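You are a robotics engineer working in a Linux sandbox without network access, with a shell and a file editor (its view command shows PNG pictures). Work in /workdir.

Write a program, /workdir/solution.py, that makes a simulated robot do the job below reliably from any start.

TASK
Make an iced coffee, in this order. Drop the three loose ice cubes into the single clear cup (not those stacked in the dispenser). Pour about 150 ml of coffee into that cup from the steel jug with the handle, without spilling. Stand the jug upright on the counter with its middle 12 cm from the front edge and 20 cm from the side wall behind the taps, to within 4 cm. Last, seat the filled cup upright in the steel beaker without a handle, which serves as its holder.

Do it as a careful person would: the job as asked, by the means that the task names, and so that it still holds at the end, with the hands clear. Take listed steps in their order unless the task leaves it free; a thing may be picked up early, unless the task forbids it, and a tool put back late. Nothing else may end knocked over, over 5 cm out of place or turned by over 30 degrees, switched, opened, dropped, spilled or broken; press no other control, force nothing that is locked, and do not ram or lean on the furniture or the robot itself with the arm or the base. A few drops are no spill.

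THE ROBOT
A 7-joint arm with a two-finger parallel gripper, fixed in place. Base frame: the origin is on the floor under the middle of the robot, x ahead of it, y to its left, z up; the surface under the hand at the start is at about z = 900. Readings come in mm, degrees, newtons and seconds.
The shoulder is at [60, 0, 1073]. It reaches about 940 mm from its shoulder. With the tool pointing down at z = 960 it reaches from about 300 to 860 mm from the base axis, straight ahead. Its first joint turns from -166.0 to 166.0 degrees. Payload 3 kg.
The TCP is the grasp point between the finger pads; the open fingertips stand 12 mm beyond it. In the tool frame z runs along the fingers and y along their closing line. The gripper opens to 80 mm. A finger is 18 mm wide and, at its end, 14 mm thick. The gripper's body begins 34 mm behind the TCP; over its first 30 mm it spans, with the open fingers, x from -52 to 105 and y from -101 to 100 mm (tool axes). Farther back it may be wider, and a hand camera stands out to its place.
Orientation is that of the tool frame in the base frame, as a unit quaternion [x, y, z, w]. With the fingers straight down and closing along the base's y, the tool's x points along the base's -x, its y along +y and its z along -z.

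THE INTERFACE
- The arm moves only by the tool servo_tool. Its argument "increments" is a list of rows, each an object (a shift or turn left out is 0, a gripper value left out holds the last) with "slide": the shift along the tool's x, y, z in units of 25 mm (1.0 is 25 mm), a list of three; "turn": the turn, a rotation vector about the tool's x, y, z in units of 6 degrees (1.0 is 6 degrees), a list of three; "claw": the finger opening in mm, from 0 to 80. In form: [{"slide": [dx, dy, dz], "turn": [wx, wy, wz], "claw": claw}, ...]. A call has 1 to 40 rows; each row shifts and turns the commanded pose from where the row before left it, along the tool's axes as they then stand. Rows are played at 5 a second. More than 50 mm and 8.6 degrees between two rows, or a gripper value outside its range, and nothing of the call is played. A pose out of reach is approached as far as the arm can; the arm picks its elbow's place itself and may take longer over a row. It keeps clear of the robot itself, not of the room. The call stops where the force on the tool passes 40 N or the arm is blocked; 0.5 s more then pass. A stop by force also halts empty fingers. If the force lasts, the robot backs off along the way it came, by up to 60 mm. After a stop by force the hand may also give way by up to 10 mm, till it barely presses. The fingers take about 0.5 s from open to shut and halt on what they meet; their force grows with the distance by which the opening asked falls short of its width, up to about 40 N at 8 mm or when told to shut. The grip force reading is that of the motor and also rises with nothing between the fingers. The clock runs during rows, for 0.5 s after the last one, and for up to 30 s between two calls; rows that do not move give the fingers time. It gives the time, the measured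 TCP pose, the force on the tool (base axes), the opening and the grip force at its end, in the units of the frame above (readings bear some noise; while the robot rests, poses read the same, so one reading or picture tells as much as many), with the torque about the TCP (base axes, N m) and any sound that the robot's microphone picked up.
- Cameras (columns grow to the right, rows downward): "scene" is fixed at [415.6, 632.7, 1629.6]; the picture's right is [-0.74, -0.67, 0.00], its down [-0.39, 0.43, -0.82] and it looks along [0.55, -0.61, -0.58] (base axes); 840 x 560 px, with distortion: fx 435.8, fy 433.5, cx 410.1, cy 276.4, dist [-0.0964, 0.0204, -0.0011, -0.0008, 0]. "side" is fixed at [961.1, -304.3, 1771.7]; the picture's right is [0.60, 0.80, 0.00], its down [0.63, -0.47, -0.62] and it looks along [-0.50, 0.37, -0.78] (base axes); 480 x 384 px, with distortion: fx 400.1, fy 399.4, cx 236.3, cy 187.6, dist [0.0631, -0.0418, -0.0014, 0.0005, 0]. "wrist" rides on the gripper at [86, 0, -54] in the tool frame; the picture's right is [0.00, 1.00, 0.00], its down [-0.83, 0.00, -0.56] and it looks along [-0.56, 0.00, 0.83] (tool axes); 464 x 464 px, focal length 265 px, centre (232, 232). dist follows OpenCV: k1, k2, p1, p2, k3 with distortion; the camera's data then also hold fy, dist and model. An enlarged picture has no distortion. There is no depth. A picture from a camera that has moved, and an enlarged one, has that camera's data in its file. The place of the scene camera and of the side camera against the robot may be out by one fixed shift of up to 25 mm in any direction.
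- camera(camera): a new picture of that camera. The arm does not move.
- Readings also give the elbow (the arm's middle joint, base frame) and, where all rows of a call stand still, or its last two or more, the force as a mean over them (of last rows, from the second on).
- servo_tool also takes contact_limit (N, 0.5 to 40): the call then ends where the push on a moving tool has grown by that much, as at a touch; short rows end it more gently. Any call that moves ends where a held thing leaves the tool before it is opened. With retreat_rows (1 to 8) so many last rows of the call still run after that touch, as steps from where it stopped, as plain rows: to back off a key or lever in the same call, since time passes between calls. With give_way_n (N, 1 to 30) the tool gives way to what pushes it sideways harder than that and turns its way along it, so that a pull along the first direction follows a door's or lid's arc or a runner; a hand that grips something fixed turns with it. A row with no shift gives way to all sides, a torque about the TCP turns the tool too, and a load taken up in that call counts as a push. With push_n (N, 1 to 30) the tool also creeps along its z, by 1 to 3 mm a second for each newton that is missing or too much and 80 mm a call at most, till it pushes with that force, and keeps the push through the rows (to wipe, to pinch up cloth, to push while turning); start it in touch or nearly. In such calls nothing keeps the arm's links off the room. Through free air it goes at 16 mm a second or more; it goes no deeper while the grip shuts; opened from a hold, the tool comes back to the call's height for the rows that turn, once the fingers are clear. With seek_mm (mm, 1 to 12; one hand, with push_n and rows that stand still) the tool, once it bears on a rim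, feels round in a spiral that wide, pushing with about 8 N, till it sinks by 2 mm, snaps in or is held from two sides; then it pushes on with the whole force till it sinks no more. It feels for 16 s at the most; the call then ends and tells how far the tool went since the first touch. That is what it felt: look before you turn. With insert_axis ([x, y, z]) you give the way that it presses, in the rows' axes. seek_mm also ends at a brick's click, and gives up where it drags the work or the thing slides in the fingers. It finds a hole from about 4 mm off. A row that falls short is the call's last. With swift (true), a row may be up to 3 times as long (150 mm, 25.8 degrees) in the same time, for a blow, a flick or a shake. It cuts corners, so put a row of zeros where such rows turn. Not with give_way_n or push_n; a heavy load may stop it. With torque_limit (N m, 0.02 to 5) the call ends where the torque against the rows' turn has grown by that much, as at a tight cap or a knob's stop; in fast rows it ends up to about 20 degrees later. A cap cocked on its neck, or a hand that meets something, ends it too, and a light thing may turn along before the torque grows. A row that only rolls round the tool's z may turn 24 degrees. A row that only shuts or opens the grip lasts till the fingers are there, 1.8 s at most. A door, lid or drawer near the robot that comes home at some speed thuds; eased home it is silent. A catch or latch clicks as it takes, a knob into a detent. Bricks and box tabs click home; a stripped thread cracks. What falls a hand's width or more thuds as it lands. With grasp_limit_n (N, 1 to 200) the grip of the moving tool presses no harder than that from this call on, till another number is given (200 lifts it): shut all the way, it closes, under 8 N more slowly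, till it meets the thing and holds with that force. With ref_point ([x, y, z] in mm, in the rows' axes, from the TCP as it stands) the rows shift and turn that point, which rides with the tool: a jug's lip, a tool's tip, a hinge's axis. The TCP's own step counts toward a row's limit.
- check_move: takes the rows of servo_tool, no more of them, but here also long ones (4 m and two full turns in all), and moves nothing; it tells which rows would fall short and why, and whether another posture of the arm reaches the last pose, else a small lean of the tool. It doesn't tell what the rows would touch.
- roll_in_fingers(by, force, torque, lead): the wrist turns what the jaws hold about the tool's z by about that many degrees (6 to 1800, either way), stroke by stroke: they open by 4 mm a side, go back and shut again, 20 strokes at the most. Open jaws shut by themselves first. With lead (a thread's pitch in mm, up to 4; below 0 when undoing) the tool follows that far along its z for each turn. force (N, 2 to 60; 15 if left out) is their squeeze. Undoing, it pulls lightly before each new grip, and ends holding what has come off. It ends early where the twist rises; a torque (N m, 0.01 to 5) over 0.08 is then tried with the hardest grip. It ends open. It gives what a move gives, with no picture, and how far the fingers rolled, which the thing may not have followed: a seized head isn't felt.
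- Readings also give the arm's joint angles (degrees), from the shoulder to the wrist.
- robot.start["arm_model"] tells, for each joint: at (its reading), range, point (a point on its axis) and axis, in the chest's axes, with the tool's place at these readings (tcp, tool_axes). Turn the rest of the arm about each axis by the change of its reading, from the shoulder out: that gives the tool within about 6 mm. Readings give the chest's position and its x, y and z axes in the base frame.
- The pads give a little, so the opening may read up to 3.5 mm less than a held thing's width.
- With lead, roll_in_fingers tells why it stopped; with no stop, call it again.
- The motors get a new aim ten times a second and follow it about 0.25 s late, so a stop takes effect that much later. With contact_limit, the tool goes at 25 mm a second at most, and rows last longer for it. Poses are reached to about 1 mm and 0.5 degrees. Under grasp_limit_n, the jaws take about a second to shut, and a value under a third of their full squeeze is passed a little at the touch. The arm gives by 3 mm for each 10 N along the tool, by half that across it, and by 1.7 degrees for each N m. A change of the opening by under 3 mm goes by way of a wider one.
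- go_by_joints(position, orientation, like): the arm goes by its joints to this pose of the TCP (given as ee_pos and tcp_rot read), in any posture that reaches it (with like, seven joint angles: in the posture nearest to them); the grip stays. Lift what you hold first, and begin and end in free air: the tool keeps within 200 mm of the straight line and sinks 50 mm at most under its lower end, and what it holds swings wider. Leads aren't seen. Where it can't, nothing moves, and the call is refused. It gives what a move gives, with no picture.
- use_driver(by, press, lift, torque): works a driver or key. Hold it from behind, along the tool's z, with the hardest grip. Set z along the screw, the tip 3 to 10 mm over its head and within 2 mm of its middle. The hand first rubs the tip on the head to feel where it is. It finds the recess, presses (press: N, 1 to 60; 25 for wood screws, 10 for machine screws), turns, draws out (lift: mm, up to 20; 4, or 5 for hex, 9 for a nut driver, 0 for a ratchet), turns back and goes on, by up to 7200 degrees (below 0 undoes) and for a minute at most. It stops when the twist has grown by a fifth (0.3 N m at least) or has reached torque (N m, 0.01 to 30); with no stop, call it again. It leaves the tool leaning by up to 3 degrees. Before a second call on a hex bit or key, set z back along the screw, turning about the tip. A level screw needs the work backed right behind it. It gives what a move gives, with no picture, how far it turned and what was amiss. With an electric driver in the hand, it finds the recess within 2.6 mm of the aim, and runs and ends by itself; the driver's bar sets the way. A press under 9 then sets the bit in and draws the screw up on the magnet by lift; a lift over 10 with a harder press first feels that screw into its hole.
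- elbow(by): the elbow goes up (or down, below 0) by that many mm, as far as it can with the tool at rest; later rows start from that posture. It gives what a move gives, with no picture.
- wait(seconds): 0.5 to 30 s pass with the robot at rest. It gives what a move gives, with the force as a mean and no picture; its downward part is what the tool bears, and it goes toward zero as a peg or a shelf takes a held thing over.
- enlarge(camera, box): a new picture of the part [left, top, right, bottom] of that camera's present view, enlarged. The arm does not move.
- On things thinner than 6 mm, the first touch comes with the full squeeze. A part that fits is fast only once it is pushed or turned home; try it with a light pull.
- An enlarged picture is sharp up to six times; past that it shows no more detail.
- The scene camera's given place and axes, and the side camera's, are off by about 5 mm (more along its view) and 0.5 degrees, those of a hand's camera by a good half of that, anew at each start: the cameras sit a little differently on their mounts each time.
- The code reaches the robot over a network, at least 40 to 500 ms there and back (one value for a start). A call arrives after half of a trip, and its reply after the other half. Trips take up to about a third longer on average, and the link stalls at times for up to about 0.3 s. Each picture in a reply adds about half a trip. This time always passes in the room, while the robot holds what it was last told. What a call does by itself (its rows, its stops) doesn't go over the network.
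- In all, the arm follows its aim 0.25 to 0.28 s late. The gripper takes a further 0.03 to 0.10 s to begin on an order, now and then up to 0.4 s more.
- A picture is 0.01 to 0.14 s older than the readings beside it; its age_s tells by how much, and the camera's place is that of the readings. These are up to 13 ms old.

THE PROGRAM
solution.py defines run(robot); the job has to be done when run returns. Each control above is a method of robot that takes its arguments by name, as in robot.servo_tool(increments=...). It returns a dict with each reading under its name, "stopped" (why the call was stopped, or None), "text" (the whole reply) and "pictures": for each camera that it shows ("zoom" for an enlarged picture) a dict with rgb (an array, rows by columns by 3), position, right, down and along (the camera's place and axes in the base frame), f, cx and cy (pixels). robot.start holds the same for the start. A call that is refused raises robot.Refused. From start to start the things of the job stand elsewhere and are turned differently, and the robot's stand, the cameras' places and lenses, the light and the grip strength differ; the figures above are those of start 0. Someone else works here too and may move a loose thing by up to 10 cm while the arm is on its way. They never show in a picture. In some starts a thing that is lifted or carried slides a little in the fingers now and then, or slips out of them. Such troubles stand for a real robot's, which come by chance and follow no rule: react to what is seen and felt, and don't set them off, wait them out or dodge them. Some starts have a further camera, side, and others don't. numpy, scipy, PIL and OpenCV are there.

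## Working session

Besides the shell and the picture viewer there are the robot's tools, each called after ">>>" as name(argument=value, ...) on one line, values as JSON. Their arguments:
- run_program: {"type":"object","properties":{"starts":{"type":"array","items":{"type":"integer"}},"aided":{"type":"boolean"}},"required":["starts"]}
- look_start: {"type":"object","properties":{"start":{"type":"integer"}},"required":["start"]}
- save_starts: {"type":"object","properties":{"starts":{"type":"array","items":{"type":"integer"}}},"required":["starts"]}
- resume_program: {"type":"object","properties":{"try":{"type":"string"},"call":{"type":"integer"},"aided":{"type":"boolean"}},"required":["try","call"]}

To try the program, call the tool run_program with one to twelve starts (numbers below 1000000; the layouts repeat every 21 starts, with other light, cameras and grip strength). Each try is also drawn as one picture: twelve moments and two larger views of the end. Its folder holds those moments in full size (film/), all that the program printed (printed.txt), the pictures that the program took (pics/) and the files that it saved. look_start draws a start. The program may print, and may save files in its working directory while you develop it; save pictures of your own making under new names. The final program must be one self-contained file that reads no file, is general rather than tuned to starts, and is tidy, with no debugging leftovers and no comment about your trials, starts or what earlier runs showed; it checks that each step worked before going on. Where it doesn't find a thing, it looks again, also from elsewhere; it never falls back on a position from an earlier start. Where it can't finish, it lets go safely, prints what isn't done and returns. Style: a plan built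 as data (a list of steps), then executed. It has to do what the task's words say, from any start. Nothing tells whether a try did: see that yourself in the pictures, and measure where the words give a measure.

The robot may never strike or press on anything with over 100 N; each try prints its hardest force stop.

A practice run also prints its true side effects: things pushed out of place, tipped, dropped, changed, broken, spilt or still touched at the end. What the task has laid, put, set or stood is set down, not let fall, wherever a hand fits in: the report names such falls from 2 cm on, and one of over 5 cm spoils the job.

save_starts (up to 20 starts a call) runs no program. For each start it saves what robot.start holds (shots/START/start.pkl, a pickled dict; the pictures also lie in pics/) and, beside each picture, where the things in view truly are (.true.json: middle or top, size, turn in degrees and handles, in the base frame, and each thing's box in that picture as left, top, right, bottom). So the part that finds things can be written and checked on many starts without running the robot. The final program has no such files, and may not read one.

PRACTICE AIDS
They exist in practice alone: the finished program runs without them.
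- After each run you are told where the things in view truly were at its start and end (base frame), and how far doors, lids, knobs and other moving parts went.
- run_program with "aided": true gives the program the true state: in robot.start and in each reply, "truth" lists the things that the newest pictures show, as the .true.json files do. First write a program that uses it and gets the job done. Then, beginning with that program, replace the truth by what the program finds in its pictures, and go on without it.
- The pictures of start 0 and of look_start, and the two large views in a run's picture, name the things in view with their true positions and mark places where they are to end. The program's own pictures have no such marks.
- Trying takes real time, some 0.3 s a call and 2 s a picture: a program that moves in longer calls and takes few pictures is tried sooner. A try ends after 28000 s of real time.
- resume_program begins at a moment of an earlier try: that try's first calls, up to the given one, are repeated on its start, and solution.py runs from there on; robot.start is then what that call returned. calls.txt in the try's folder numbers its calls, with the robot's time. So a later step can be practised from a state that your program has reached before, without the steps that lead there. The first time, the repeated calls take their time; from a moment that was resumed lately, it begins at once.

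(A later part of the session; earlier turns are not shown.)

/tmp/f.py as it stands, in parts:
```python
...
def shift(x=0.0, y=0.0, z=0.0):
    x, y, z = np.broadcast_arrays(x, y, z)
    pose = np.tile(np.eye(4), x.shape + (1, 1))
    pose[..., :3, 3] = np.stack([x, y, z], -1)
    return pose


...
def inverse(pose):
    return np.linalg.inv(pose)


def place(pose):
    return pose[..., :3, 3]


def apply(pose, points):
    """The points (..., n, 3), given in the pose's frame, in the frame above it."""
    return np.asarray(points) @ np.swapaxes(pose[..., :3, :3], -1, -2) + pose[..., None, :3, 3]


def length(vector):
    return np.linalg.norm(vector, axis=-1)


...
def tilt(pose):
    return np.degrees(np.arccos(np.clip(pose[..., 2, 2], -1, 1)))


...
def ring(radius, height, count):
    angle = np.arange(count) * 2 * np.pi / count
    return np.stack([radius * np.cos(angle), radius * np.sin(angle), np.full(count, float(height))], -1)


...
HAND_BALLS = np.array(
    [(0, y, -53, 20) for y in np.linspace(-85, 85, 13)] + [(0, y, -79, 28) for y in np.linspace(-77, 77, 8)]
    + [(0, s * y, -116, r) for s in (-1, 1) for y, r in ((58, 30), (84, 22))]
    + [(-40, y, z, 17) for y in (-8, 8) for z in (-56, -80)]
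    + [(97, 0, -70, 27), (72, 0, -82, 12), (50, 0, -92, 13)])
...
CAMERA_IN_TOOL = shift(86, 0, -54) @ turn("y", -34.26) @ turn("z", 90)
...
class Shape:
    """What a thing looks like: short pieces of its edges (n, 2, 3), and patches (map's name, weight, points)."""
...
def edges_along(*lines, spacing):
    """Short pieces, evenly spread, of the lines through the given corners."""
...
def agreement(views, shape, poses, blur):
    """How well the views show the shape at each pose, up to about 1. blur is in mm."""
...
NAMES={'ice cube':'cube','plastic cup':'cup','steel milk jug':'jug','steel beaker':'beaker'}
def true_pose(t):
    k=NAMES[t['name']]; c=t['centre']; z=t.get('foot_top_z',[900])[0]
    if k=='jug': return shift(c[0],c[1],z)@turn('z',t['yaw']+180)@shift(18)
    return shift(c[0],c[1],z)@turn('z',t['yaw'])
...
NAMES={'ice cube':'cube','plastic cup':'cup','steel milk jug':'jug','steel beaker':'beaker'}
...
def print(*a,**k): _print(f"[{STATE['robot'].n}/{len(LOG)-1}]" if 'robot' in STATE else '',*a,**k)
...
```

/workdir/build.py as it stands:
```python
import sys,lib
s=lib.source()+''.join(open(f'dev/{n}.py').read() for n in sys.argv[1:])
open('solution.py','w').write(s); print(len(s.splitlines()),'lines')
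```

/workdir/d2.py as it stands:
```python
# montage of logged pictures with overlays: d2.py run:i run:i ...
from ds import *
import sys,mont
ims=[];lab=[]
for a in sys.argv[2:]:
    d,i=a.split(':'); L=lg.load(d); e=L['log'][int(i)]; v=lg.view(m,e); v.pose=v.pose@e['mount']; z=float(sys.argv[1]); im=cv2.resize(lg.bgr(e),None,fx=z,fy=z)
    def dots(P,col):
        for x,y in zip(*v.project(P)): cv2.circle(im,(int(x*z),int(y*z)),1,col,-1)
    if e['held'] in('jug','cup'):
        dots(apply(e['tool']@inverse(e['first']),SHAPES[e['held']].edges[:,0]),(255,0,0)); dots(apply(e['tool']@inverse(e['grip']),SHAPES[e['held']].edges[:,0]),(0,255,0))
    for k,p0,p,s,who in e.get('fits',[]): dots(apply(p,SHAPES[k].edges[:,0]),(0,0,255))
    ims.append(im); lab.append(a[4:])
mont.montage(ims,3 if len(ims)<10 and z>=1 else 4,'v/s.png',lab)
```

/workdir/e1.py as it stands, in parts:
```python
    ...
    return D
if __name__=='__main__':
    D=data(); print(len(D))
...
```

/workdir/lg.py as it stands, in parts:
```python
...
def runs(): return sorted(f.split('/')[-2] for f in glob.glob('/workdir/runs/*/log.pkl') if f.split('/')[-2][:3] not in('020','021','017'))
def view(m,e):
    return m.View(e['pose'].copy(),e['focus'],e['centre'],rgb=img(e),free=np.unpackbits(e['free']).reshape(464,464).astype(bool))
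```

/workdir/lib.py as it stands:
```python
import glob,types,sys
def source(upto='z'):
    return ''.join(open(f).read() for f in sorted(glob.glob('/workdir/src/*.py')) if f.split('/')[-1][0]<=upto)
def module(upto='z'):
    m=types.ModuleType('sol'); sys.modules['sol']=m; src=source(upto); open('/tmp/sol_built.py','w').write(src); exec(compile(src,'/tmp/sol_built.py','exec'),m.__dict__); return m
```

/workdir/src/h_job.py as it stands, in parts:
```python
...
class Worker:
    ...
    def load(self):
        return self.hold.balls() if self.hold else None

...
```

```bash
cd /workdir && sed -i 's/^SURVEY_SPOTS = .*/SURVEY_SPOTS = [(170, 440), (130, 300), (120, 140), (200, 170), (400, 420), (560, 470), (620, 720), (470, 720),\n                (330, 560)]/' src/h_job.py && cat > ev.py <<'E'
# events per run: true moves of things, find_again calls, lowest scores, hold errors
from ds import *
import sys
for d in [r for r in lg.runs() if r[:3] in sys.argv[1:]]:
    L=lg.load(d); log=L['log']; last={}; ev=[]; low={}
    for i,e in enumerate(log):
        if 'find_again' in e['who'][:3] and 'find_again' not in log[i-1]['who'][:3]: ev.append(f"{i}:again")
        for t in e['truth']:
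            k=NAMES[t['name']]
            if k!='cube':
                if e['held']==k: last.pop(k,None); continue
                c=np.array(t['centre'])
                if k in last and length(c-last[k])>3.5: ev.append(f"{i}:{k} moved {length(c-last[k]):.0f}")
                last[k]=c
        for k,p0,p,s,who in e.get('fits',[]): low[k]=min(low.get(k,(9,0)),(round(float(s),2),i))
        if e['held'] in('jug','cup'):
            k=e['held']; t=[t for t in e['truth'] if NAMES[t['name']]==k]; p=e['tool']@inverse(e['grip']); c=place(p@(shift(-18,0,55) if k=='jug' else shift(0,0,59)))
            if not e['seen']: ev.append(f"{i}:unseen")
            if t:
                er=length(np.array(t[0]['centre'])-c)
                if er>7: ev.append(f"{i}:holderr {er:.0f}")
                p=e['tool']@inverse(e['first']); er=length(np.array(t[0]['centre'])-place(p@(shift(-18,0,55) if k=='jug' else shift(0,0,59))))
                if er>7 and not any('slid' in x for x in ev[-2:]): ev.append(f"{i}:{k} slid {er:.0f}")
    print(d,ev,low)
E
python3 ev.py 027 028; python3 build.py log
```

```text
027_start1 ['19:cup moved 4'] {'cube': (0.62, 19), 'cup': (0.57, 28), 'jug': (0.92, 33), 'beaker': (0.74, 45)}
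027_start2 [] {'cube': (0.53, 8), 'cup': (0.57, 37), 'jug': (0.95, 33), 'beaker': (0.76, 50)}
027_start5 ['44:jug slid 7'] {'cube': (0.37, 19), 'cup': (0.67, 28), 'jug': (0.79, 10), 'beaker': (0.79, 56)}
027_start9 ['28:unseen', '29:unseen'] {'cube': (0.48, 21), 'cup': (0.53, 53), 'jug': (0.86, 26), 'beaker': (0.75, 56)}
028_start10 [] {'cube': (0.41, 15), 'cup': (0.59, 49), 'jug': (0.78, 11), 'beaker': (0.78, 52)}
028_start11 ['53:beaker moved 6'] {'cube': (0.57, 7), 'cup': (0.62, 49), 'jug': (0.92, 29), 'beaker': (0.76, 51)}
028_start13 [] {'cube': (0.48, 37), 'cup': (0.59, 52), 'jug': (0.99, 42), 'beaker': (0.79, 66)}
028_start4 ['51:cup slid 12'] {'cube': (0.57, 22), 'cup': (0.46, 49), 'jug': (0.98, 28), 'beaker': (0.77, 52)}
028_start6 ['32:jug slid 8', '41:holderr 7', '55:beaker moved 4'] {'cube': (0.56, 23), 'cup': (0.6, 33), 'beaker': (0.74, 11), 'jug': (0.95, 29)}
028_start8 [] {'cube': (0.41, 23), 'cup': (0.5, 53), 'beaker': (0.76, 11), 'jug': (0.65, 18)}
1538 lines
```

>>> run_program(starts=[15,16,18,19,20,12,17], aided=true)

```text
start 15: the program ran to its end; ended at 474 s after 166 calls; force stops 0; side effects: none; picture: runs/029_start15/film.png
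truly, at the start (base frame, mm): ice cube middle [459.0, -182.0, 909.0], turned 71.0 degrees; plastic cup middle [663.0, 245.0, 959.0], turned -154.0 degrees; ice cube middle [447.0, -355.0, 909.0], turned 51.0 degrees; ice cube middle [361.0, -329.0, 909.0], turned -2.0 degrees; steel milk jug middle [383.0, 32.0, 955.0], turned -63.0 degrees; right counter corner top [410.0, -130.0, 900.0], turned -90.0 degrees; steel beaker middle [800.0, -5.0, 944.0], turned 61.0 degrees; stop key middle [904.0, -225.0, 1254.0], slid to -0.0 (shut 0.0, open 2.0); rinse key middle [921.0, -178.0, 1254.0], slid to -0.0 (shut 0.0, open 2.0); hot water key middle [938.0, -131.0, 1254.0], slid to -0.0 (shut 0.0, open 2.0); americano key middle [955.0, -84.0, 1254.0], slid to -0.0 (shut 0.0, open 2.0); lungo key middle [972.0, -37.0, 1254.0], slid to -0.0 (shut 0.0, open 2.0)
truly, at the end (base frame, mm): ice cube middle [784.0, -5.0, 981.0], turned 119.0 degrees; plastic cup middle [801.0, -5.0, 982.0], turned -93.0 degrees; ice cube middle [799.0, -24.0, 981.0], turned -63.0 degrees; ice cube middle [816.0, -7.0, 980.0], turned -26.0 degrees; steel milk jug middle [377.0, -247.0, 955.0], turned -27.0 degrees; right counter corner top [410.0, -130.0, 900.0], turned -90.0 degrees; steel beaker middle [801.0, -5.0, 944.0], turned 61.0 degrees
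truly, parts that move: stop key slides from 0 (shut) to 2 (open) mm: -0 at the start, -0 to -0 on the way, -0 at the end; rinse key slides from 0 (shut) to 2 (open) mm: -0 at the start, -0 to -0 on the way, -0 at the end; hot water key slides from 0 (shut) to 2 (open) mm: -0 at the start, -0 to -0 on the way, -0 at the end; americano key slides from 0 (shut) to 2 (open) mm: -0 at the start, -0 to -0 on the way, -0 at the end; lungo key slides from 0 (shut) to 2 (open) mm: -0 at the start, -0 to -0 on the way, -0 at the end; right pick-up tray slides from 0 (shut) to 135 (open) mm: 0 at the start, 0 to 0 on the way, 0 at the end; double key slides from 0 (shut) to 2 (open) mm: -0 at the start, -0 to -0 on the way, -0 at the end; espresso key slides from 0 (shut) to 2 (open) mm: -0 at the start, -0 to -0 on the way, -0 at the end
[21/9] done: find the counter
[21/9] done: find the things
[40/16] done: drop ice cube 1 into the cup
[59/23] done: drop ice cube 2 into the cup
[78/30] done: drop ice cube 3 into the cup
[132/45] 153 ml are poured
[132/45] done: pour the coffee
[142/48] done: stand the jug at its place
[164/56] done: seat the cup in the beaker
[166/57] done: see that the jug is still at its place
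[166/57] cpu 28 pictures 58

start 16: the program ran to its end; ended at 455 s after 185 calls; force stops 0; side effects: none; picture: runs/029_start16/film.png
truly, at the start (base frame, mm): ice cube middle [634.0, 3.0, 909.0], turned 126.0 degrees; plastic cup middle [494.0, 593.0, 959.0], turned -138.0 degrees; ice cube middle [542.0, 178.0, 909.0], turned 178.0 degrees; ice cube middle [519.0, 119.0, 909.0], turned 166.0 degrees; steel milk jug middle [341.0, 305.0, 955.0], turned 0.0 degrees; right counter corner top [523.0, 198.0, 900.0], turned -45.0 degrees; steel beaker middle [742.0, 472.0, 944.0], turned -37.0 degrees
truly, at the end (base frame, mm): ice cube middle [729.0, 463.0, 981.0], turned -106.0 degrees; plastic cup middle [742.0, 471.0, 982.0], turned -114.0 degrees; ice cube middle [752.0, 458.0, 981.0], turned -108.0 degrees; ice cube middle [756.0, 481.0, 980.0], turned 160.0 degrees; steel milk jug middle [564.0, 82.0, 955.0], turned -6.0 degrees; right counter corner top [523.0, 198.0, 900.0], turned -45.0 degrees; steel beaker middle [742.0, 471.0, 944.0], turned -37.0 degrees
truly, parts that move: right pick-up tray slides from 0 (shut) to 135 (open) mm: 0 at the start, 0 to 0 on the way, 0 at the end; americano key slides from 0 (shut) to 2 (open) mm: -0 at the start, -0 to -0 on the way, -0 at the end; hot water key slides from 0 (shut) to 2 (open) mm: -0 at the start, -0 to -0 on the way, -0 at the end; lungo key slides from 0 (shut) to 2 (open) mm: -0 at the start, -0 to -0 on the way, -0 at the end; rinse key slides from 0 (shut) to 2 (open) mm: -0 at the start, -0 to -0 on the way, -0 at the end; double key slides from 0 (shut) to 2 (open) mm: -0 at the start, -0 to -0 on the way, -0 at the end; stop key slides from 0 (shut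) to 2 (open) mm: -0 at the start, -0 to -0 on the way, -0 at the end; espresso key slides from 0 (shut) to 2 (open) mm: -0 at the start, -0 to -0 on the way, -0 at the end
[21/9] done: find the counter
[21/9] done: find the things
[40/16] done: drop ice cube 1 into the cup
[59/23] done: drop ice cube 2 into the cup
[78/30] done: drop ice cube 3 into the cup
[149/49] 153 ml are poured
[149/49] done: pour the coffee
[161/53] done: stand the jug at its place
[183/61] done: seat the cup in the beaker
[185/62] done: see that the jug is still at its place
[185/62] cpu 31 pictures 63

start 18: the program ran to its end; ended at 461 s after 191 calls; force stops 0; side effects: none; picture: runs/029_start18/film.png
truly, at the start (base frame, mm): ice cube middle [544.0, -42.0, 909.0], turned 97.0 degrees; plastic cup middle [829.0, 122.0, 959.0], turned 170.0 degrees; ice cube middle [453.0, -309.0, 909.0], turned 8.0 degrees; ice cube middle [422.0, -108.0, 909.0], turned -36.0 degrees; steel milk jug middle [545.0, 118.0, 955.0], turned 163.0 degrees; right counter corner top [510.0, -80.0, 900.0], turned -90.0 degrees; steel beaker middle [739.0, 247.0, 944.0], turned 80.0 degrees; soda menu tile middle [100.0, -540.0, 1224.0], slid to -0.0 (shut 0.0, open 2.0)
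truly, at the end (base frame, mm): ice cube middle [736.0, 266.0, 980.0], turned -51.0 degrees; plastic cup middle [738.0, 249.0, 982.0], turned 108.0 degrees; ice cube middle [727.0, 237.0, 980.0], turned 97.0 degrees; ice cube middle [760.0, 245.0, 979.0], turned -102.0 degrees; steel milk jug middle [480.0, -189.0, 955.0], turned -2.0 degrees; right counter corner top [510.0, -80.0, 900.0], turned -90.0 degrees; steel beaker middle [738.0, 249.0, 944.0], turned 82.0 degrees
truly, parts that move: soda menu tile slides from 0 (shut) to 2 (open) mm: -0 at the start, -0 to -0 on the way, -0 at the end; right pick-up tray slides from 0 (shut) to 135 (open) mm: 0 at the start, 0 to 0 on the way, 0 at the end; hot water key slides from 0 (shut) to 2 (open) mm: -0 at the start, -0 to -0 on the way, -0 at the end; americano key slides from 0 (shut) to 2 (open) mm: -0 at the start, -0 to -0 on the way, -0 at the end; rinse key slides from 0 (shut) to 2 (open) mm: -0 at the start, -0 to -0 on the way, -0 at the end; lungo key slides from 0 (shut) to 2 (open) mm: -0 at the start, -0 to -0 on the way, -0 at the end; stop key slides from 0 (shut) to 2 (open) mm: -0 at the start, -0 to -0 on the way, -0 at the end; double key slides from 0 (shut) to 2 (open) mm: -0 at the start, -0 to -0 on the way, -0 at the end
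[21/9] done: find the counter
[21/9] done: find the things
[40/16] done: drop ice cube 1 into the cup
[59/23] done: drop ice cube 2 into the cup
[78/30] done: drop ice cube 3 into the cup
[157/53] 155 ml are poured
[157/53] done: pour the coffee
[167/56] done: stand the jug at its place
[189/64] done: seat the cup in the beaker
[191/65] done: see that the jug is still at its place
[191/65] cpu 33 pictures 66

start 19: the program ran to its end; ended at 437 s after 172 calls; force stops 0; side effects: none; picture: runs/029_start19/film.png
truly, at the start (base frame, mm): ice cube middle [368.0, -128.0, 909.0], turned 139.0 degrees; plastic cup middle [666.0, 323.0, 959.0], turned 5.0 degrees; ice cube middle [412.0, -74.0, 909.0], turned -104.0 degrees; ice cube middle [433.0, -184.0, 909.0], turned -159.0 degrees; steel milk jug middle [367.0, 222.0, 955.0], turned 146.0 degrees; right counter corner top [360.0, 20.0, 900.0], turned -90.0 degrees; steel beaker middle [859.0, 341.0, 944.0], turned 95.0 degrees; right pick-up tray middle [377.0, 376.0, 916.0], slid to 0.0 (shut 0.0, open 135.0)
truly, at the end (base frame, mm): ice cube middle [867.0, 351.0, 986.0], turned -70.0 degrees; plastic cup middle [859.0, 341.0, 989.0], turned 35.0 degrees; ice cube middle [864.0, 326.0, 986.0], turned -164.0 degrees; ice cube middle [842.0, 348.0, 985.0], turned 127.0 degrees; steel milk jug middle [322.0, -79.0, 955.0], turned -15.0 degrees; right counter corner top [360.0, 20.0, 900.0], turned -90.0 degrees; steel beaker middle [859.0, 342.0, 944.0], turned 95.0 degrees
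truly, parts that move: right pick-up tray slides from 0 (shut) to 135 (open) mm: 0 at the start, 0 to 0 on the way, 0 at the end; americano key slides from 0 (shut) to 2 (open) mm: -0 at the start, -0 to -0 on the way, -0 at the end; lungo key slides from 0 (shut) to 2 (open) mm: -0 at the start, -0 to -0 on the way, -0 at the end; hot water key slides from 0 (shut) to 2 (open) mm: -0 at the start, -0 to -0 on the way, -0 at the end; double key slides from 0 (shut) to 2 (open) mm: -0 at the start, -0 to -0 on the way, -0 at the end; rinse key slides from 0 (shut) to 2 (open) mm: -0 at the start, -0 to -0 on the way, -0 at the end; espresso key slides from 0 (shut) to 2 (open) mm: -0 at the start, -0 to -0 on the way, -0 at the end; stop key slides from 0 (shut) to 2 (open) mm: -0 at the start, -0 to -0 on the way, -0 at the end
[21/9] done: find the counter
[21/9] done: find the things
[40/16] done: drop ice cube 1 into the cup
[59/23] done: drop ice cube 2 into the cup
[78/30] done: drop ice cube 3 into the cup
[136/46] 149 ml are poured
[136/46] done: pour the coffee
[148/50] done: stand the jug at its place
[170/58] done: seat the cup in the beaker
[172/59] done: see that the jug is still at its place
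[172/59] cpu 30 pictures 60

start 20: the program ran to its end; ended at 458 s after 166 calls; force stops 0; side effects: none; picture: runs/029_start20/film.png
truly, at the start (base frame, mm): ice cube middle [349.0, -235.0, 909.0], turned 26.0 degrees; plastic cup middle [634.0, 198.0, 959.0], turned 98.0 degrees; ice cube middle [380.0, -193.0, 909.0], turned -108.0 degrees; ice cube middle [449.0, -255.0, 909.0], turned 161.0 degrees; steel milk jug middle [303.0, 91.0, 955.0], turned -176.0 degrees; right counter corner top [360.0, -80.0, 900.0], turned -90.0 degrees; steel beaker middle [833.0, 367.0, 944.0], turned 116.0 degrees; stop key middle [854.0, -175.0, 1254.0], slid to -0.0 (shut 0.0, open 2.0); rinse key middle [871.0, -128.0, 1254.0], slid to -0.0 (shut 0.0, open 2.0); hot water key middle [888.0, -81.0, 1254.0], slid to -0.0 (shut 0.0, open 2.0)
truly, at the end (base frame, mm): ice cube middle [815.0, 365.0, 989.0], turned 58.0 degrees; plastic cup middle [831.0, 368.0, 989.0], turned 179.0 degrees; ice cube middle [829.0, 383.0, 989.0], turned 157.0 degrees; ice cube middle [835.0, 351.0, 989.0], turned 148.0 degrees; steel milk jug middle [332.0, -187.0, 955.0], turned 18.0 degrees; right counter corner top [360.0, -80.0, 900.0], turned -90.0 degrees; steel beaker middle [831.0, 368.0, 944.0], turned 116.0 degrees
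truly, parts that move: stop key slides from 0 (shut) to 2 (open) mm: -0 at the start, -0 to -0 on the way, -0 at the end; rinse key slides from 0 (shut) to 2 (open) mm: -0 at the start, -0 to -0 on the way, -0 at the end; hot water key slides from 0 (shut) to 2 (open) mm: -0 at the start, -0 to -0 on the way, -0 at the end; right pick-up tray slides from 0 (shut) to 135 (open) mm: 0 at the start, 0 to 0 on the way, 0 at the end; americano key slides from 0 (shut) to 2 (open) mm: -0 at the start, -0 to -0 on the way, -0 at the end; lungo key slides from 0 (shut) to 2 (open) mm: -0 at the start, -0 to -0 on the way, -0 at the end; double key slides from 0 (shut) to 2 (open) mm: -0 at the start, -0 to -0 on the way, -0 at the end; espresso key slides from 0 (shut) to 2 (open) mm: -0 at the start, -0 to -0 on the way, -0 at the end
[21/9] done: find the counter
[21/9] done: find the things
[40/16] done: drop ice cube 1 into the cup
[59/23] done: drop ice cube 2 into the cup
[78/30] done: drop ice cube 3 into the cup
[132/45] 157 ml are poured
[132/45] done: pour the coffee
[142/48] done: stand the jug at its place
[164/56] done: seat the cup in the beaker
[166/57] done: see that the jug is still at its place
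[166/57] cpu 28 pictures 58

start 12: the program ran to its end; ended at 461 s after 190 calls; force stops 0; side effects: none; picture: runs/029_start12/film.png
truly, at the start (base frame, mm): ice cube middle [466.0, 86.0, 909.0], turned 164.0 degrees; plastic cup middle [520.0, 595.0, 959.0], turned -80.0 degrees; ice cube middle [390.0, 273.0, 909.0], turned 159.0 degrees; ice cube middle [326.0, 234.0, 909.0], turned 56.0 degrees; steel milk jug middle [192.0, 382.0, 955.0], turned -180.0 degrees; right counter corner top [382.0, 269.0, 900.0], turned -45.0 degrees; steel beaker middle [315.0, 687.0, 944.0], turned -44.0 degrees
truly, at the end (base frame, mm): ice cube middle [327.0, 674.0, 980.0], turned -158.0 degrees; plastic cup middle [314.0, 684.0, 982.0], turned -15.0 degrees; ice cube middle [314.0, 695.0, 980.0], turned 15.0 degrees; ice cube middle [304.0, 671.0, 979.0], turned 19.0 degrees; steel milk jug middle [434.0, 173.0, 955.0], turned 55.0 degrees; right counter corner top [382.0, 269.0, 900.0], turned -45.0 degrees; steel beaker middle [314.0, 684.0, 944.0], turned -41.0 degrees
truly, parts that move: right pick-up tray slides from 0 (shut) to 135 (open) mm: 0 at the start, 0 to 0 on the way, 0 at the end; americano key slides from 0 (shut) to 2 (open) mm: -0 at the start, -0 to -0 on the way, -0 at the end; hot water key slides from 0 (shut) to 2 (open) mm: -0 at the start, -0 to -0 on the way, -0 at the end; lungo key slides from 0 (shut) to 2 (open) mm: -0 at the start, -0 to -0 on the way, -0 at the end; rinse key slides from 0 (shut) to 2 (open) mm: -0 at the start, -0 to -0 on the way, -0 at the end; double key slides from 0 (shut) to 2 (open) mm: -0 at the start, -0 to -0 on the way, -0 at the end; stop key slides from 0 (shut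) to 2 (open) mm: -0 at the start, -0 to -0 on the way, -0 at the end; espresso key slides from 0 (shut) to 2 (open) mm: -0 at the start, -0 to -0 on the way, -0 at the end
[21/9] done: find the counter
[21/9] done: find the things
[40/16] done: drop ice cube 1 into the cup
[59/23] done: drop ice cube 2 into the cup
[78/30] done: drop ice cube 3 into the cup
[157/53] 156 ml are poured
[157/53] done: pour the coffee
[166/56] done: stand the jug at its place
[188/64] done: seat the cup in the beaker
[190/65] done: see that the jug is still at its place
[190/65] cpu 35 pictures 66

start 17: the program ran to its end; ended at 476 s after 203 calls; force stops 0; side effects: none; picture: runs/029_start17/film.png
truly, at the start (base frame, mm): ice cube middle [658.0, 105.0, 909.0], turned 34.0 degrees; plastic cup middle [841.0, 320.0, 959.0], turned 172.0 degrees; ice cube middle [617.0, 115.0, 909.0], turned 45.0 degrees; ice cube middle [717.0, -82.0, 909.0], turned 138.0 degrees; steel milk jug middle [512.0, 238.0, 955.0], turned -101.0 degrees; right counter corner top [594.0, 57.0, 900.0], turned -45.0 degrees; steel beaker middle [523.0, 470.0, 944.0], turned 39.0 degrees; right pick-up tray middle [354.0, 320.0, 916.0], slid to 0.0 (shut 0.0, open 135.0)
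truly, at the end (base frame, mm): ice cube middle [524.0, 450.0, 987.0], turned -78.0 degrees; plastic cup middle [521.0, 471.0, 990.0], turned -179.0 degrees; ice cube middle [524.0, 483.0, 987.0], turned 90.0 degrees; steel milk jug middle [641.0, -57.0, 955.0], turned -92.0 degrees; right counter corner top [594.0, 57.0, 900.0], turned -45.0 degrees; steel beaker middle [521.0, 471.0, 944.0], turned 39.0 degrees
truly, parts that move: right pick-up tray slides from 0 (shut) to 135 (open) mm: 0 at the start, 0 to 0 on the way, 0 at the end; americano key slides from 0 (shut) to 2 (open) mm: -0 at the start, -0 to -0 on the way, -0 at the end; hot water key slides from 0 (shut) to 2 (open) mm: -0 at the start, -0 to -0 on the way, -0 at the end; lungo key slides from 0 (shut) to 2 (open) mm: -0 at the start, -0 to -0 on the way, -0 at the end; rinse key slides from 0 (shut) to 2 (open) mm: -0 at the start, -0 to -0 on the way, -0 at the end; double key slides from 0 (shut) to 2 (open) mm: -0 at the start, -0 to -0 on the way, -0 at the end; stop key slides from 0 (shut) to 2 (open) mm: -0 at the start, -0 to -0 on the way, -0 at the end; espresso key slides from 0 (shut) to 2 (open) mm: -0 at the start, -0 to -0 on the way, -0 at the end
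[21/9] done: find the counter
[21/9] done: find the things
[40/16] done: drop ice cube 1 into the cup
[59/23] done: drop ice cube 2 into the cup
[78/30] done: drop ice cube 3 into the cup
[108/41] pour the coffee: the jug doesn't sit in the fingers as it should
[169/57] 154 ml are poured
[169/57] done: pour the coffee
[179/60] done: stand the jug at its place
[201/68] done: seat the cup in the beaker
[203/69] done: see that the jug is still at its place
[203/69] cpu 36 pictures 70
```

```bash
cd /workdir && python3 ev.py 029; python3 d1.py 029_start17 37 47 | cut -c1-170; python3 d2.py 1 029_start17:{39,40,41,42,45,46}
```

```text
029_start12 [] {'cube': (0.52, 26), 'cup': (0.66, 15), 'jug': (0.82, 39), 'beaker': (0.66, 53)}
029_start15 [] {'cube': (0.46, 19), 'cup': (0.53, 52), 'jug': (0.94, 32), 'beaker': (0.81, 54)}
029_start16 ['36:holderr 9', '36:jug slid 12', '37:holderr 9', '38:holderr 8', '38:jug slid 10', '39:holderr 8', '40:holderr 9', '40:jug slid 11', '41:holderr 9', '42:holderr 8', '42:jug slid 11', '43:holderr 8', '44:holderr 13', '44:jug slid 13', '45:holderr 13', '46:holderr 12', '46:jug slid 12', '47:holderr 13', '48:holderr 13', '48:jug slid 13', '49:holderr 13', '50:holderr 11', '50:jug slid 13', '51:holderr 14'] {'cube': (0.53, 11), 'cup': (0.56, 36), 'jug': (0.87, 32), 'beaker': (0.87, 54)}
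029_start17 ['41:jug slid 18'] {'cube': (0.57, 26), 'cup': (0.6, 64), 'jug': (0.88, 44), 'beaker': (0.76, 62)}
029_start18 [] {'cube': (0.43, 12), 'cup': (0.54, 60), 'jug': (0.91, 39), 'beaker': (0.76, 63)}
029_start19 ['42:cup moved 4'] {'cube': (0.48, 26), 'cup': (0.57, 36), 'beaker': (0.8, 57), 'jug': (0.94, 50)}
029_start20 [] {'cube': (0.51, 26), 'cup': (0.66, 15), 'jug': (0.93, 48), 'beaker': (0.81, 55)}
37 98 look_at/inspect  | cup* s0.76 d3 e1.3 | beaker s0.83 d1 e0.4
38 100 look_at/inspect  | jug* s1.10 d1 e1.4/-0
39 102 expect/take  | jug* s0.96 d1 e1.3/-2
40 105 expect/take  | 
41 108 take/take_jug_to_pour HOLD jug seen1 depth9 sw1 op4.0 ml0 err[-2  1 -1] tilt1/1 | 
42 110 set_down_at/put_aside HOLD jug seen1 depth9 sw1 op4.0 ml0 err[-2  1 -1] tilt0/1 | 
43 116 look_at/inspect  | jug* s0.93 d3 e2.2/-1
44 118 expect/take  | jug* s0.88 d1 e1.7/-1
45 121 expect/take  | 
46 124 take/take_jug_to_pour HOLD jug seen1 depth26 sw0 op4.1 ml0 err[-1  1  0] tilt1/1 | 
47 127 look_at/inspect HOLD jug seen1 depth26 sw0 op4.1 ml0 err[-1  1  1] tilt0/1 | cup* s0.76 d1 e0.2
```

View /workdir/v/s.png

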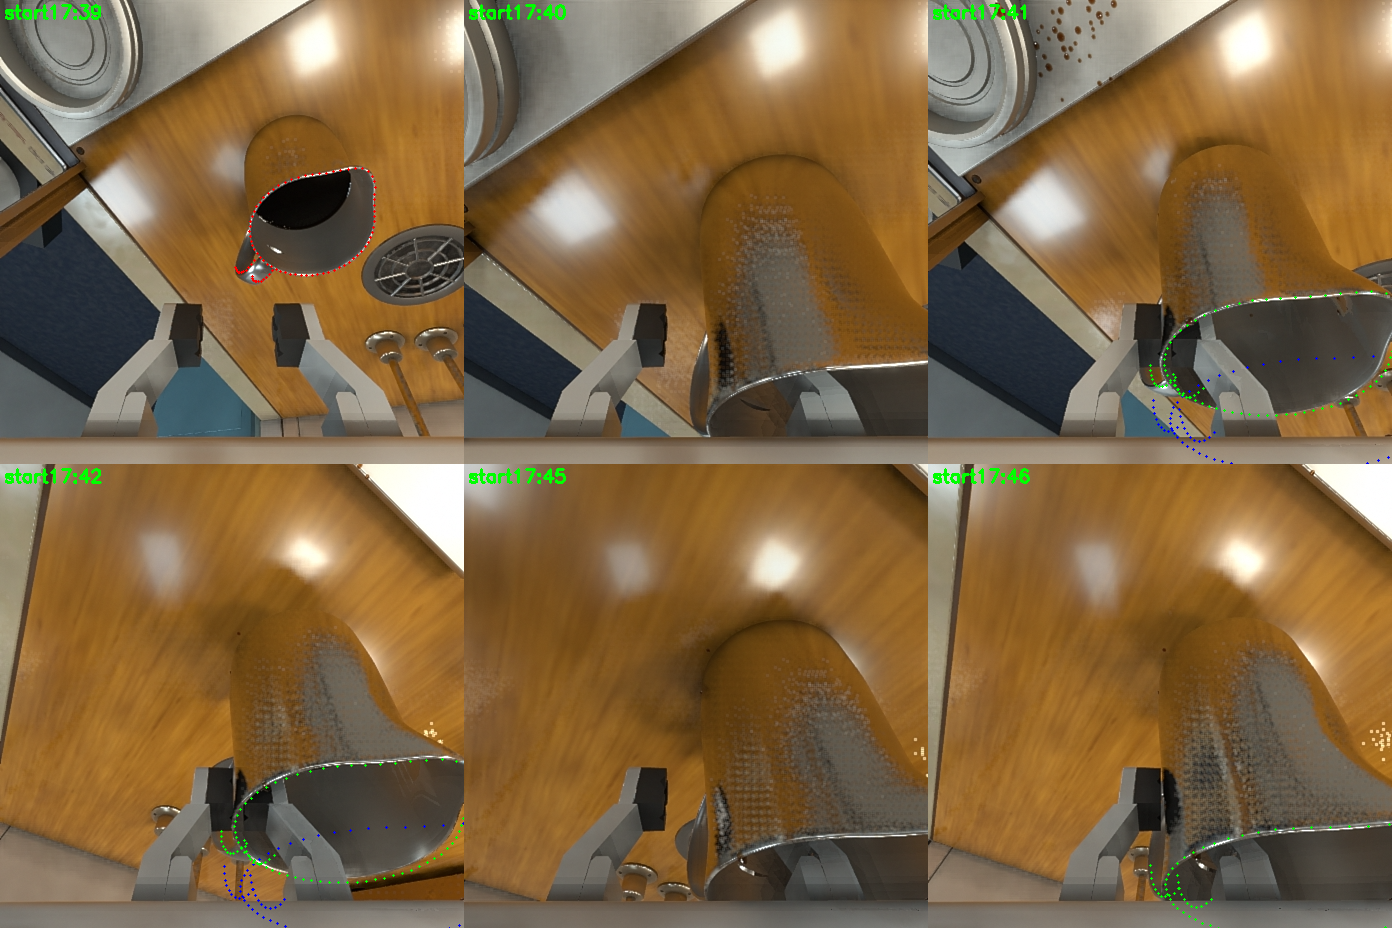

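```bash
cd /workdir && python3 d1.py 029_start16 32 53 | cut -c1-150; python3 d1.py 029_start19 34 47 | cut -c1-150; python3 - <<'E'
from ds import *
L=lg.load('/workdir/runs/029_start19'[14:])
for i in range(30,52):
    print(i,[(t['centre'],t['tilt']) for t in L['log'][i]['truth'] if 'cup' in t['name']],end=';')
for d,i in (('029_start16',35),('029_start19',36)):
    L=lg.load(d); print('\n',L['log'][i]['first'].round(2))
E
python3 d2.py 1 029_start16:{33,34,35,36,44,51}
```

```text
32 82 expect/take  | jug* s0.87 d1 e0.2/-2
33 85 expect/take  | 
34 88 take/take_jug_to_pour HOLD jug seen1 depth21 sw0 op4.8 ml0 err[ 0  1 -1] tilt1/1 | 
35 92 look_at/inspect HOLD jug seen1 depth21 sw0 op4.9 ml0 err[ 3  3 -4] tilt0/6 | cup* s0.70 d3 e2.7
36 94 expect/pour HOLD jug seen1 depth17 sw1 op4.6 ml0 err[ 6  5 -5] tilt1/9 | cup* s0.56 d2 e3.7
37 96 expect/pour HOLD jug seen1 depth17 sw1 op4.6 ml0 err[ 6  5 -4] tilt38/31 | cup* s0.77 d2 e2.3
38 100 expect/pour HOLD jug seen1 depth17 sw1 op4.6 ml-4 err[ 5  4 -4] tilt42/35 | cup* s0.78 d1 e1.2
39 104 expect/pour HOLD jug seen1 depth17 sw1 op4.6 ml1 err[ 6  4 -3] tilt46/39 | 
40 108 expect/pour HOLD jug seen1 depth17 sw1 op4.6 ml11 err[ 6  5 -4] tilt50/43 | 
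41 112 expect/pour HOLD jug seen1 depth17 sw1 op4.6 ml23 err[ 6  5 -4] tilt54/47 | 
42 116 expect/pour HOLD jug seen1 depth17 sw1 op4.6 ml6 err[ 6  4 -4] tilt58/51 | 
43 120 expect/pour HOLD jug seen1 depth17 sw1 op4.6 ml8 err[ 5  4 -4] tilt62/55 | 
44 124 expect/pour HOLD jug seen1 depth21 sw2 op4.5 ml2 err[ 8  5 -9] tilt65/56 | 
45 128 expect/pour HOLD jug seen1 depth21 sw2 op4.5 ml44 err[ 8  5 -9] tilt69/60 | 
46 132 expect/pour HOLD jug seen1 depth21 sw2 op4.5 ml113 err[ 8  5 -9] tilt73/64 | 
47 136 expect/pour HOLD jug seen1 depth21 sw2 op4.5 ml136 err[ 8  5 -9] tilt76/67 | 
48 140 expect/pour HOLD jug seen1 depth21 sw2 op4.5 ml143 err[ 8  5 -9] tilt77/68 | 
49 144 expect/pour HOLD jug seen1 depth21 sw2 op4.5 ml139 err[ 9  4 -9] tilt78/69 | 
50 150 stand_jug/carry_out HOLD jug seen1 depth18 sw3 op4.8 ml153 err[ 8  5 -6] tilt1/10 | 
51 153 set_down_at/stand_jug HOLD jug seen1 depth20 sw4 op4.8 ml153 err[10  4 -9] tilt1/12 | 
52 159 look_at/inspect  | jug* s1.00 d21 e0.4/-1
53 161 look_at/inspect  | jug* s0.99 d1 e0.6/-1
34 88 take/take_jug_to_pour HOLD jug seen1 depth21 sw0 op4.8 ml0 err[-1 -2 -1] tilt0/2 | 
35 91 look_at/inspect HOLD jug seen1 depth21 sw0 op4.8 ml0 err[-1 -3  0] tilt0/2 | cup* s0.68 d2 e1.2
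36 93 expect/pour HOLD jug seen1 depth21 sw0 op4.8 ml0 err[-1 -3 -1] tilt0/2 | cup* s0.57 d1 e2.1
37 95 expect/pour HOLD jug seen1 depth21 sw0 op4.8 ml0 err[-1 -2 -1] tilt38/38 | cup* s0.76 d3 e1.2
38 99 expect/pour HOLD jug seen1 depth21 sw0 op4.8 ml9 err[ 0 -2  0] tilt42/42 | cup* s0.75 d1 e1.8
39 103 expect/pour HOLD jug seen1 depth21 sw0 op4.8 ml-30 err[ 0 -2  0] tilt46/45 | 
40 107 expect/pour HOLD jug seen1 depth21 sw0 op4.8 ml-7 err[ 0 -2 -1] tilt50/49 | 
41 111 expect/pour HOLD jug seen1 depth21 sw0 op4.8 ml19 err[ 0 -2  0] tilt54/53 | 
42 115 expect/pour HOLD jug seen1 depth21 sw0 op4.8 ml26 err[ 0 -2  0] tilt58/57 | 
43 119 expect/pour HOLD jug seen1 depth21 sw0 op4.8 ml67 err[ 0 -2  0] tilt62/61 | 
44 123 expect/pour HOLD jug seen1 depth21 sw0 op4.7 ml96 err[ 0 -2 -1] tilt66/65 | 
45 127 expect/pour HOLD jug seen1 depth21 sw0 op4.7 ml126 err[ 1 -3 -1] tilt70/67 | 
46 131 expect/pour HOLD jug seen1 depth23 sw1 op4.7 ml140 err[ 1 -4 -3] tilt71/69 | 
47 137 stand_jug/carry_out HOLD jug seen1 depth23 sw1 op4.6 ml149 err[ 1 -4 -4] tilt0/4 | 
30 [([665.0, 323.0, 959.0], 0)];31 [([665.0, 323.0, 959.0], 0)];32 [([665.0, 323.0, 959.0], 0)];33 [([665.0, 323.0, 959.0], 0)];34 [([665.0, 323.0, 959.0], 0)];35 [([665.0, 323.0, 959.0], 0)];36 [([665.0, 323.0, 959.0], 0)];37 [([665.0, 323.0, 959.0], 0)];38 [([665.0, 323.0, 959.0], 0)];39 [([665.0, 323.0, 959.0], 0)];40 [([665.0, 323.0, 959.0], 0)];41 [([665.0, 323.0, 959.0], 0)];42 [([667.0, 320.0, 959.0], 0)];43 [([668.0, 321.0, 959.0], 0)];44 [([668.0, 321.0, 959.0], 0)];45 [([668.0, 321.0, 959.0], 0)];46 [([668.0, 321.0, 959.0], 0)];47 [([668.0, 321.0, 959.0], 0)];48 [([668.0, 321.0, 959.0], 0)];49 [([668.0, 321.0, 959.0], 0)];50 [([668.0, 321.0, 959.0], 0)];51 [([668.0, 321.0, 959.0], 0)];
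 [[  0.83   0.5    0.26 -17.67]
 [  0.45  -0.86   0.23  30.65]
 [  0.34  -0.08  -0.94  89.4 ]
 [  0.     0.     0.     1.  ]]

 [[  0.82  -0.5    0.26 -18.41]
 [ -0.45  -0.86  -0.24 -30.14]
 [  0.34   0.08  -0.94  89.4 ]
 [  0.     0.     0.     1.  ]]
```

View /workdir/v/s.png

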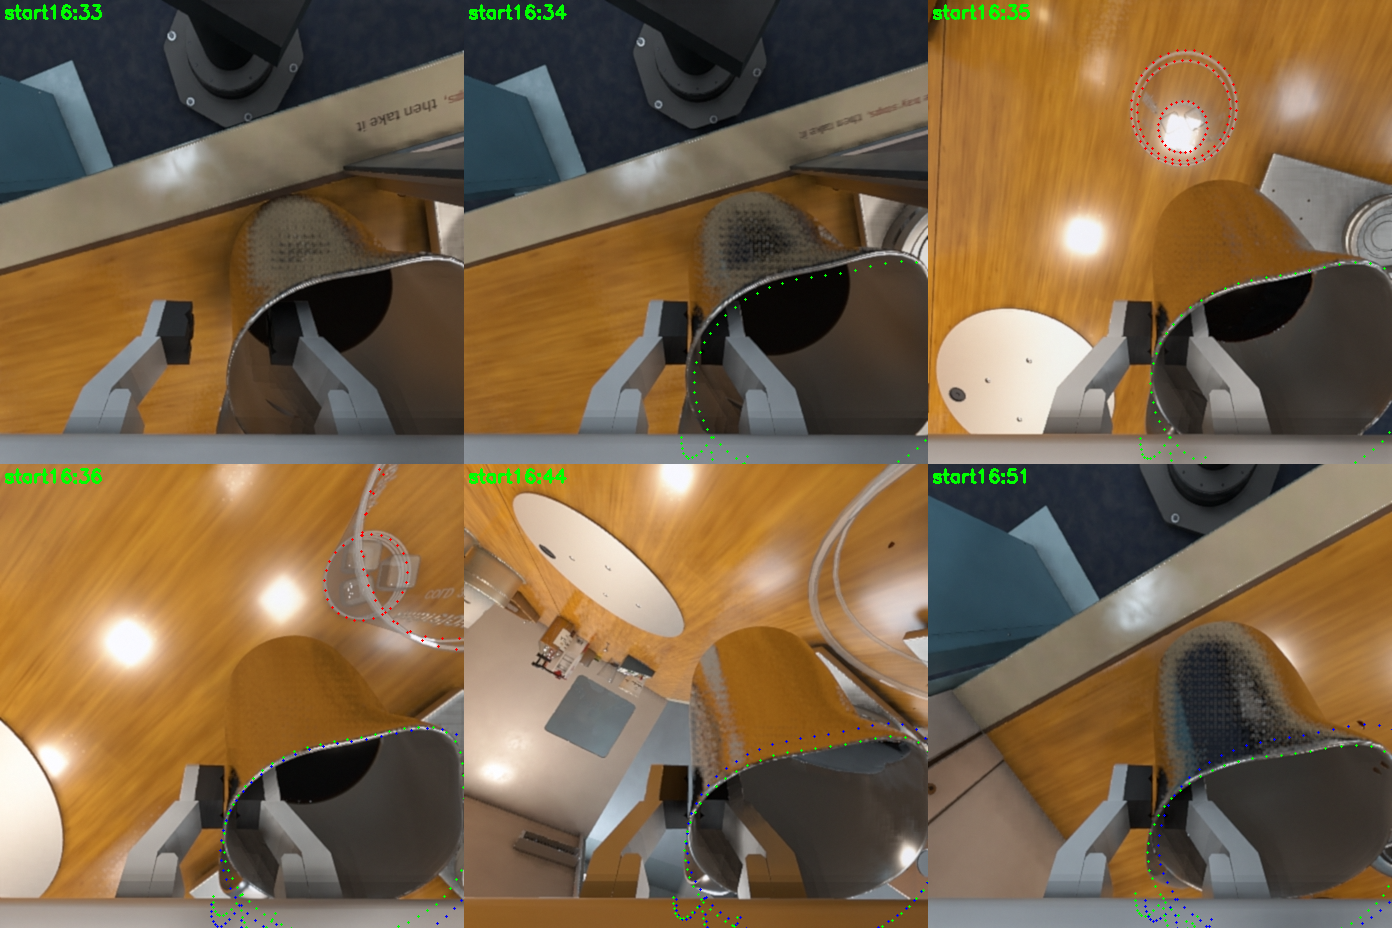

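```bash
cd /workdir && python3 - <<'E'
from ds import *
D=[]
for d in lg.runs()[-17:]:
    L=lg.load(d); W=[mv for mv in L['moves'] if mv[0]=='wait']
    for a,b in zip(W,W[1:]):
        if b[1]==a[1]+1 and a[3][2]<-4.2 and b[3][2]<-4.3: D.append(np.subtract(a[4],b[4]))
    e=[e for e in L['log'] if e['held']=='jug' and e['n']<W[0][1]][-1]
    p=e['tool']@inverse(e['grip']); w=W[0]; tq=np.array(w[4]); r=np.array([tq[1],-tq[0],0])/4.53*1000
    com=inverse(p)[:3]@np.r_[place(e['tool'])+r,1]
    e2=[e for e in L['log'] if e['held']=='jug' and e['n']>W[-1][1]][0]; p2=e2['tool']@inverse(e2['grip']); t2=np.array(W[-1][4]); r2=np.array([t2[1],-t2[0],0])/3.03*1000
    print(d,w[4],'com',com[:2].round(1),'after',(inverse(p2)[:3]@np.r_[place(e2['tool'])+r2,1])[:2].round(1),[t['tilt'] for x in (e,e2) for t in x['truth'] if 'jug' in t['name']])
print(np.std(D,0)/2**.5,len(D))
E
```

```text
027_start1 [-0.15, 0.08, 0.02] com [3.2 1.9] after [-0.1 -3.7] [1, 1]
027_start2 [-0.13, 0.1, 0.01] com [1.3 1. ] after [ 1.8 -1.4] [2, 2]
027_start5 [0.13, 0.01, 0.01] com [-6.5  4.5] after [-0.1  9.1] [1, 2]
027_start9 [0.03, -0.15, -0.01] com [-0.9  2. ] after [2.7 9.6] [2, 2]
028_start10 [-0.12, -0.11, 0.0] com [2.1 0.2] after [-0.9 18.6] [2, 6]
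028_start11 [-0.14, 0.05, -0.03] com [-4.3 -0.8] after [-6.3  8.2] [1, 1]
028_start13 [-0.03, 0.13, -0.03] com [-8.7  2.5] after [-3.7 -0.8] [1, 1]
028_start4 [-0.09, -0.13, 0.01] com [ 1.7 -0.9] after [4.8 1.3] [1, 1]
028_start6 [-0.09, -0.13, 0.03] com [3.6 0.5] after [10.   3.4] [1, 3]
028_start8 [-0.13, 0.07, -0.02] com [ 0.6 -5.7] after [11.1  1.2] [1, 0]
029_start12 [-0.13, 0.09, 0.0] com [ 1.5 -3.3] after [-2.7 10.1] [1, 1]
029_start15 [-0.12, 0.05, 0.0] com [-7.3  3.7] after [-8.6  6.8] [1, 1]
029_start16 [-0.15, -0.06, -0.01] com [-3.5 -2.1] after [ 3.4 12.1] [1, 10]
029_start17 [-0.15, 0.02, -0.02] com [1.5 4.1] after [-11.3  10.2] [1, 2]
029_start18 [-0.13, 0.13, 0.0] com [1.6 4.3] after [-4.5 -0.9] [1, 2]
029_start19 [-0.07, 0.16, 0.01] com [2.8 2. ] after [-1.8 -2.1] [2, 4]
029_start20 [-0.12, 0.04, 0.01] com [-9.4 -4.3] after [-8.7  5. ] [1, 1]
[0.02 0.02 0.02] 78
```

```bash
cd /workdir && python3 - <<'E'
from ds import *
for d in lg.runs()[-17:]:
    L=lg.load(d); out=[]
    for i,e in enumerate(L['log']):
        if e['held']=='jug' and e['who'][1]=='pour':
            c=[t for t in e['truth'] if 'cup' in t['name']]
            if not c: continue
            cp=true_pose(c[0]); p=e['tool']@inverse(e['grip'])
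            rim=apply(cp,ring(45,117,72)); q=apply(inverse(p),rim)
            wall=np.hypot(q[:,0],q[:,1])-np.interp(q[:,2],(0,110),(43,35))-np.where(q[:,2]>85,(q[:,2]-85)/25*9*np.exp(-(np.degrees(np.arctan2(q[:,1],q[:,0]))/19)**2),0)
            wall=wall[(q[:,2]>0)&(q[:,2]<110)]
            hb=apply(e['tool'],HAND_BALLS[:,:3]); h=(length(hb[:,None]-rim)-HAND_BALLS[:,3:]).min()
            lip=inverse(cp)[:3]@p@np.r_[43.5,0,110,1]
            out.append((tilt(p),wall.min() if len(wall) else 99,h,np.hypot(*lip[:2])))
    o=np.array(out); print(d,'wall',o[:,1].min().round(),'at',o[o[:,1].argmin(),0].round(),'hand',o[:,2].min().round(),'lip off',o[1:,3].max().round())
L=lg.load('029_start19')
for i in range(39,46): print(i,[(t['centre'],t['tilt']) for t in L['log'][i]['truth'] if 'cube' in t['name']])
E
```

```text
027_start1 wall 11.0 at 38.0 hand 29.0 lip off 14.0
027_start2 wall 9.0 at 38.0 hand 23.0 lip off 12.0
027_start5 wall 9.0 at 37.0 hand 22.0 lip off 13.0
027_start9 wall 12.0 at 42.0 hand 25.0 lip off 16.0
028_start10 wall 11.0 at 37.0 hand 24.0 lip off 14.0
028_start11 wall 12.0 at 42.0 hand 6.0 lip off 16.0
028_start13 wall 10.0 at 38.0 hand 42.0 lip off 16.0
028_start4 wall 11.0 at 38.0 hand 37.0 lip off 16.0
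028_start6 wall 10.0 at 38.0 hand 17.0 lip off 13.0
028_start8 wall 11.0 at 38.0 hand 11.0 lip off 16.0
029_start12 wall 8.0 at 38.0 hand 22.0 lip off 12.0
029_start15 wall 9.0 at 38.0 hand 23.0 lip off 15.0
029_start16 wall 9.0 at 38.0 hand 23.0 lip off 15.0
029_start17 wall 12.0 at 38.0 hand 10.0 lip off 14.0
029_start18 wall 9.0 at 38.0 hand 13.0 lip off 13.0
029_start19 wall 8.0 at 38.0 hand 32.0 lip off 19.0
029_start20 wall 11.0 at 42.0 hand 14.0 lip off 16.0
39 [([658.0, 308.0, 922.0], 90), ([657.0, 334.0, 923.0], 90), ([682.0, 319.0, 921.0], 0)]
40 [([658.0, 308.0, 922.0], 90), ([657.0, 334.0, 923.0], 90), ([682.0, 319.0, 921.0], 0)]
41 [([658.0, 308.0, 922.0], 90), ([657.0, 334.0, 923.0], 90), ([682.0, 319.0, 921.0], 0)]
42 [([663.0, 335.0, 924.0], 93), ([683.0, 318.0, 926.0], 82), ([660.0, 306.0, 924.0], 6)]
43 [([678.0, 330.0, 936.0], 86), ([677.0, 304.0, 934.0], 94), ([655.0, 317.0, 934.0], 3)]
44 [([676.0, 330.0, 945.0], 92), ([670.0, 310.0, 945.0], 90), ([656.0, 334.0, 944.0], 1)]
45 [([685.0, 326.0, 950.0], 172), ([666.0, 305.0, 950.0], 171), ([649.0, 325.0, 949.0], 4)]
```

```bash
cd /workdir && cat > p8.py <<'E'
from ds import *
import sys,itertools
D=[]
for d in [r for r in lg.runs() if r[:3]>='026']:
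    L=lg.load(d); prev=None
    for i,e in enumerate(L['log']):
        t=[t for t in e['truth'] if NAMES[t['name']]=='jug']
        if e['held']=='jug' and t and (e['who'][1]!='pour' or i%3==0):
            v=lg.view(m,e); v.pose=v.pose@e['mount']; D.append((d,i,e,v,t[0]))
def centre(p): return place(p@shift(-18,0,55))
def foot(grip,r,z,half):
    eye=place(grip@CAMERA_IN_TOOL); a=np.arctan2(eye[1],eye[0])+np.radians(np.linspace(-half,half,30))
    return edges_along(np.stack([r*np.cos(a),r*np.sin(a),np.full(30,z)],-1),spacing=3.5)
if __name__=='__main__':
    good=[x for x in D if length(centre(x[2]['tool']@inverse(x[2]['grip']))-x[4]['centre'])<2.6]; print(len(D),len(good))
    R,Z=(40,41,42,43,44),(0,2,4,6,9); S=np.zeros((5,5))
    for d,i,e,v,t in good:
        v=replace(v,free=np.ones_like(v.free),edge_maps={}); p=e['tool']@inverse(e['grip']); p[:3,3]+=t['centre']-centre(p)
        for a,b in itertools.product(range(5),range(5)): S[a,b]+=agreement([v],Shape(foot(e['grip'],R[a],Z[b],60)),p[None],0.8)[0]
    print(S/len(good))
E
python3 p8.py
```

```text
170 68
[[0.08 0.07 0.05 0.04 0.04]
 [0.17 0.14 0.12 0.1  0.08]
 [0.29 0.26 0.22 0.19 0.15]
 [0.38 0.37 0.34 0.3  0.25]
 [0.38 0.4  0.39 0.37 0.33]]
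```

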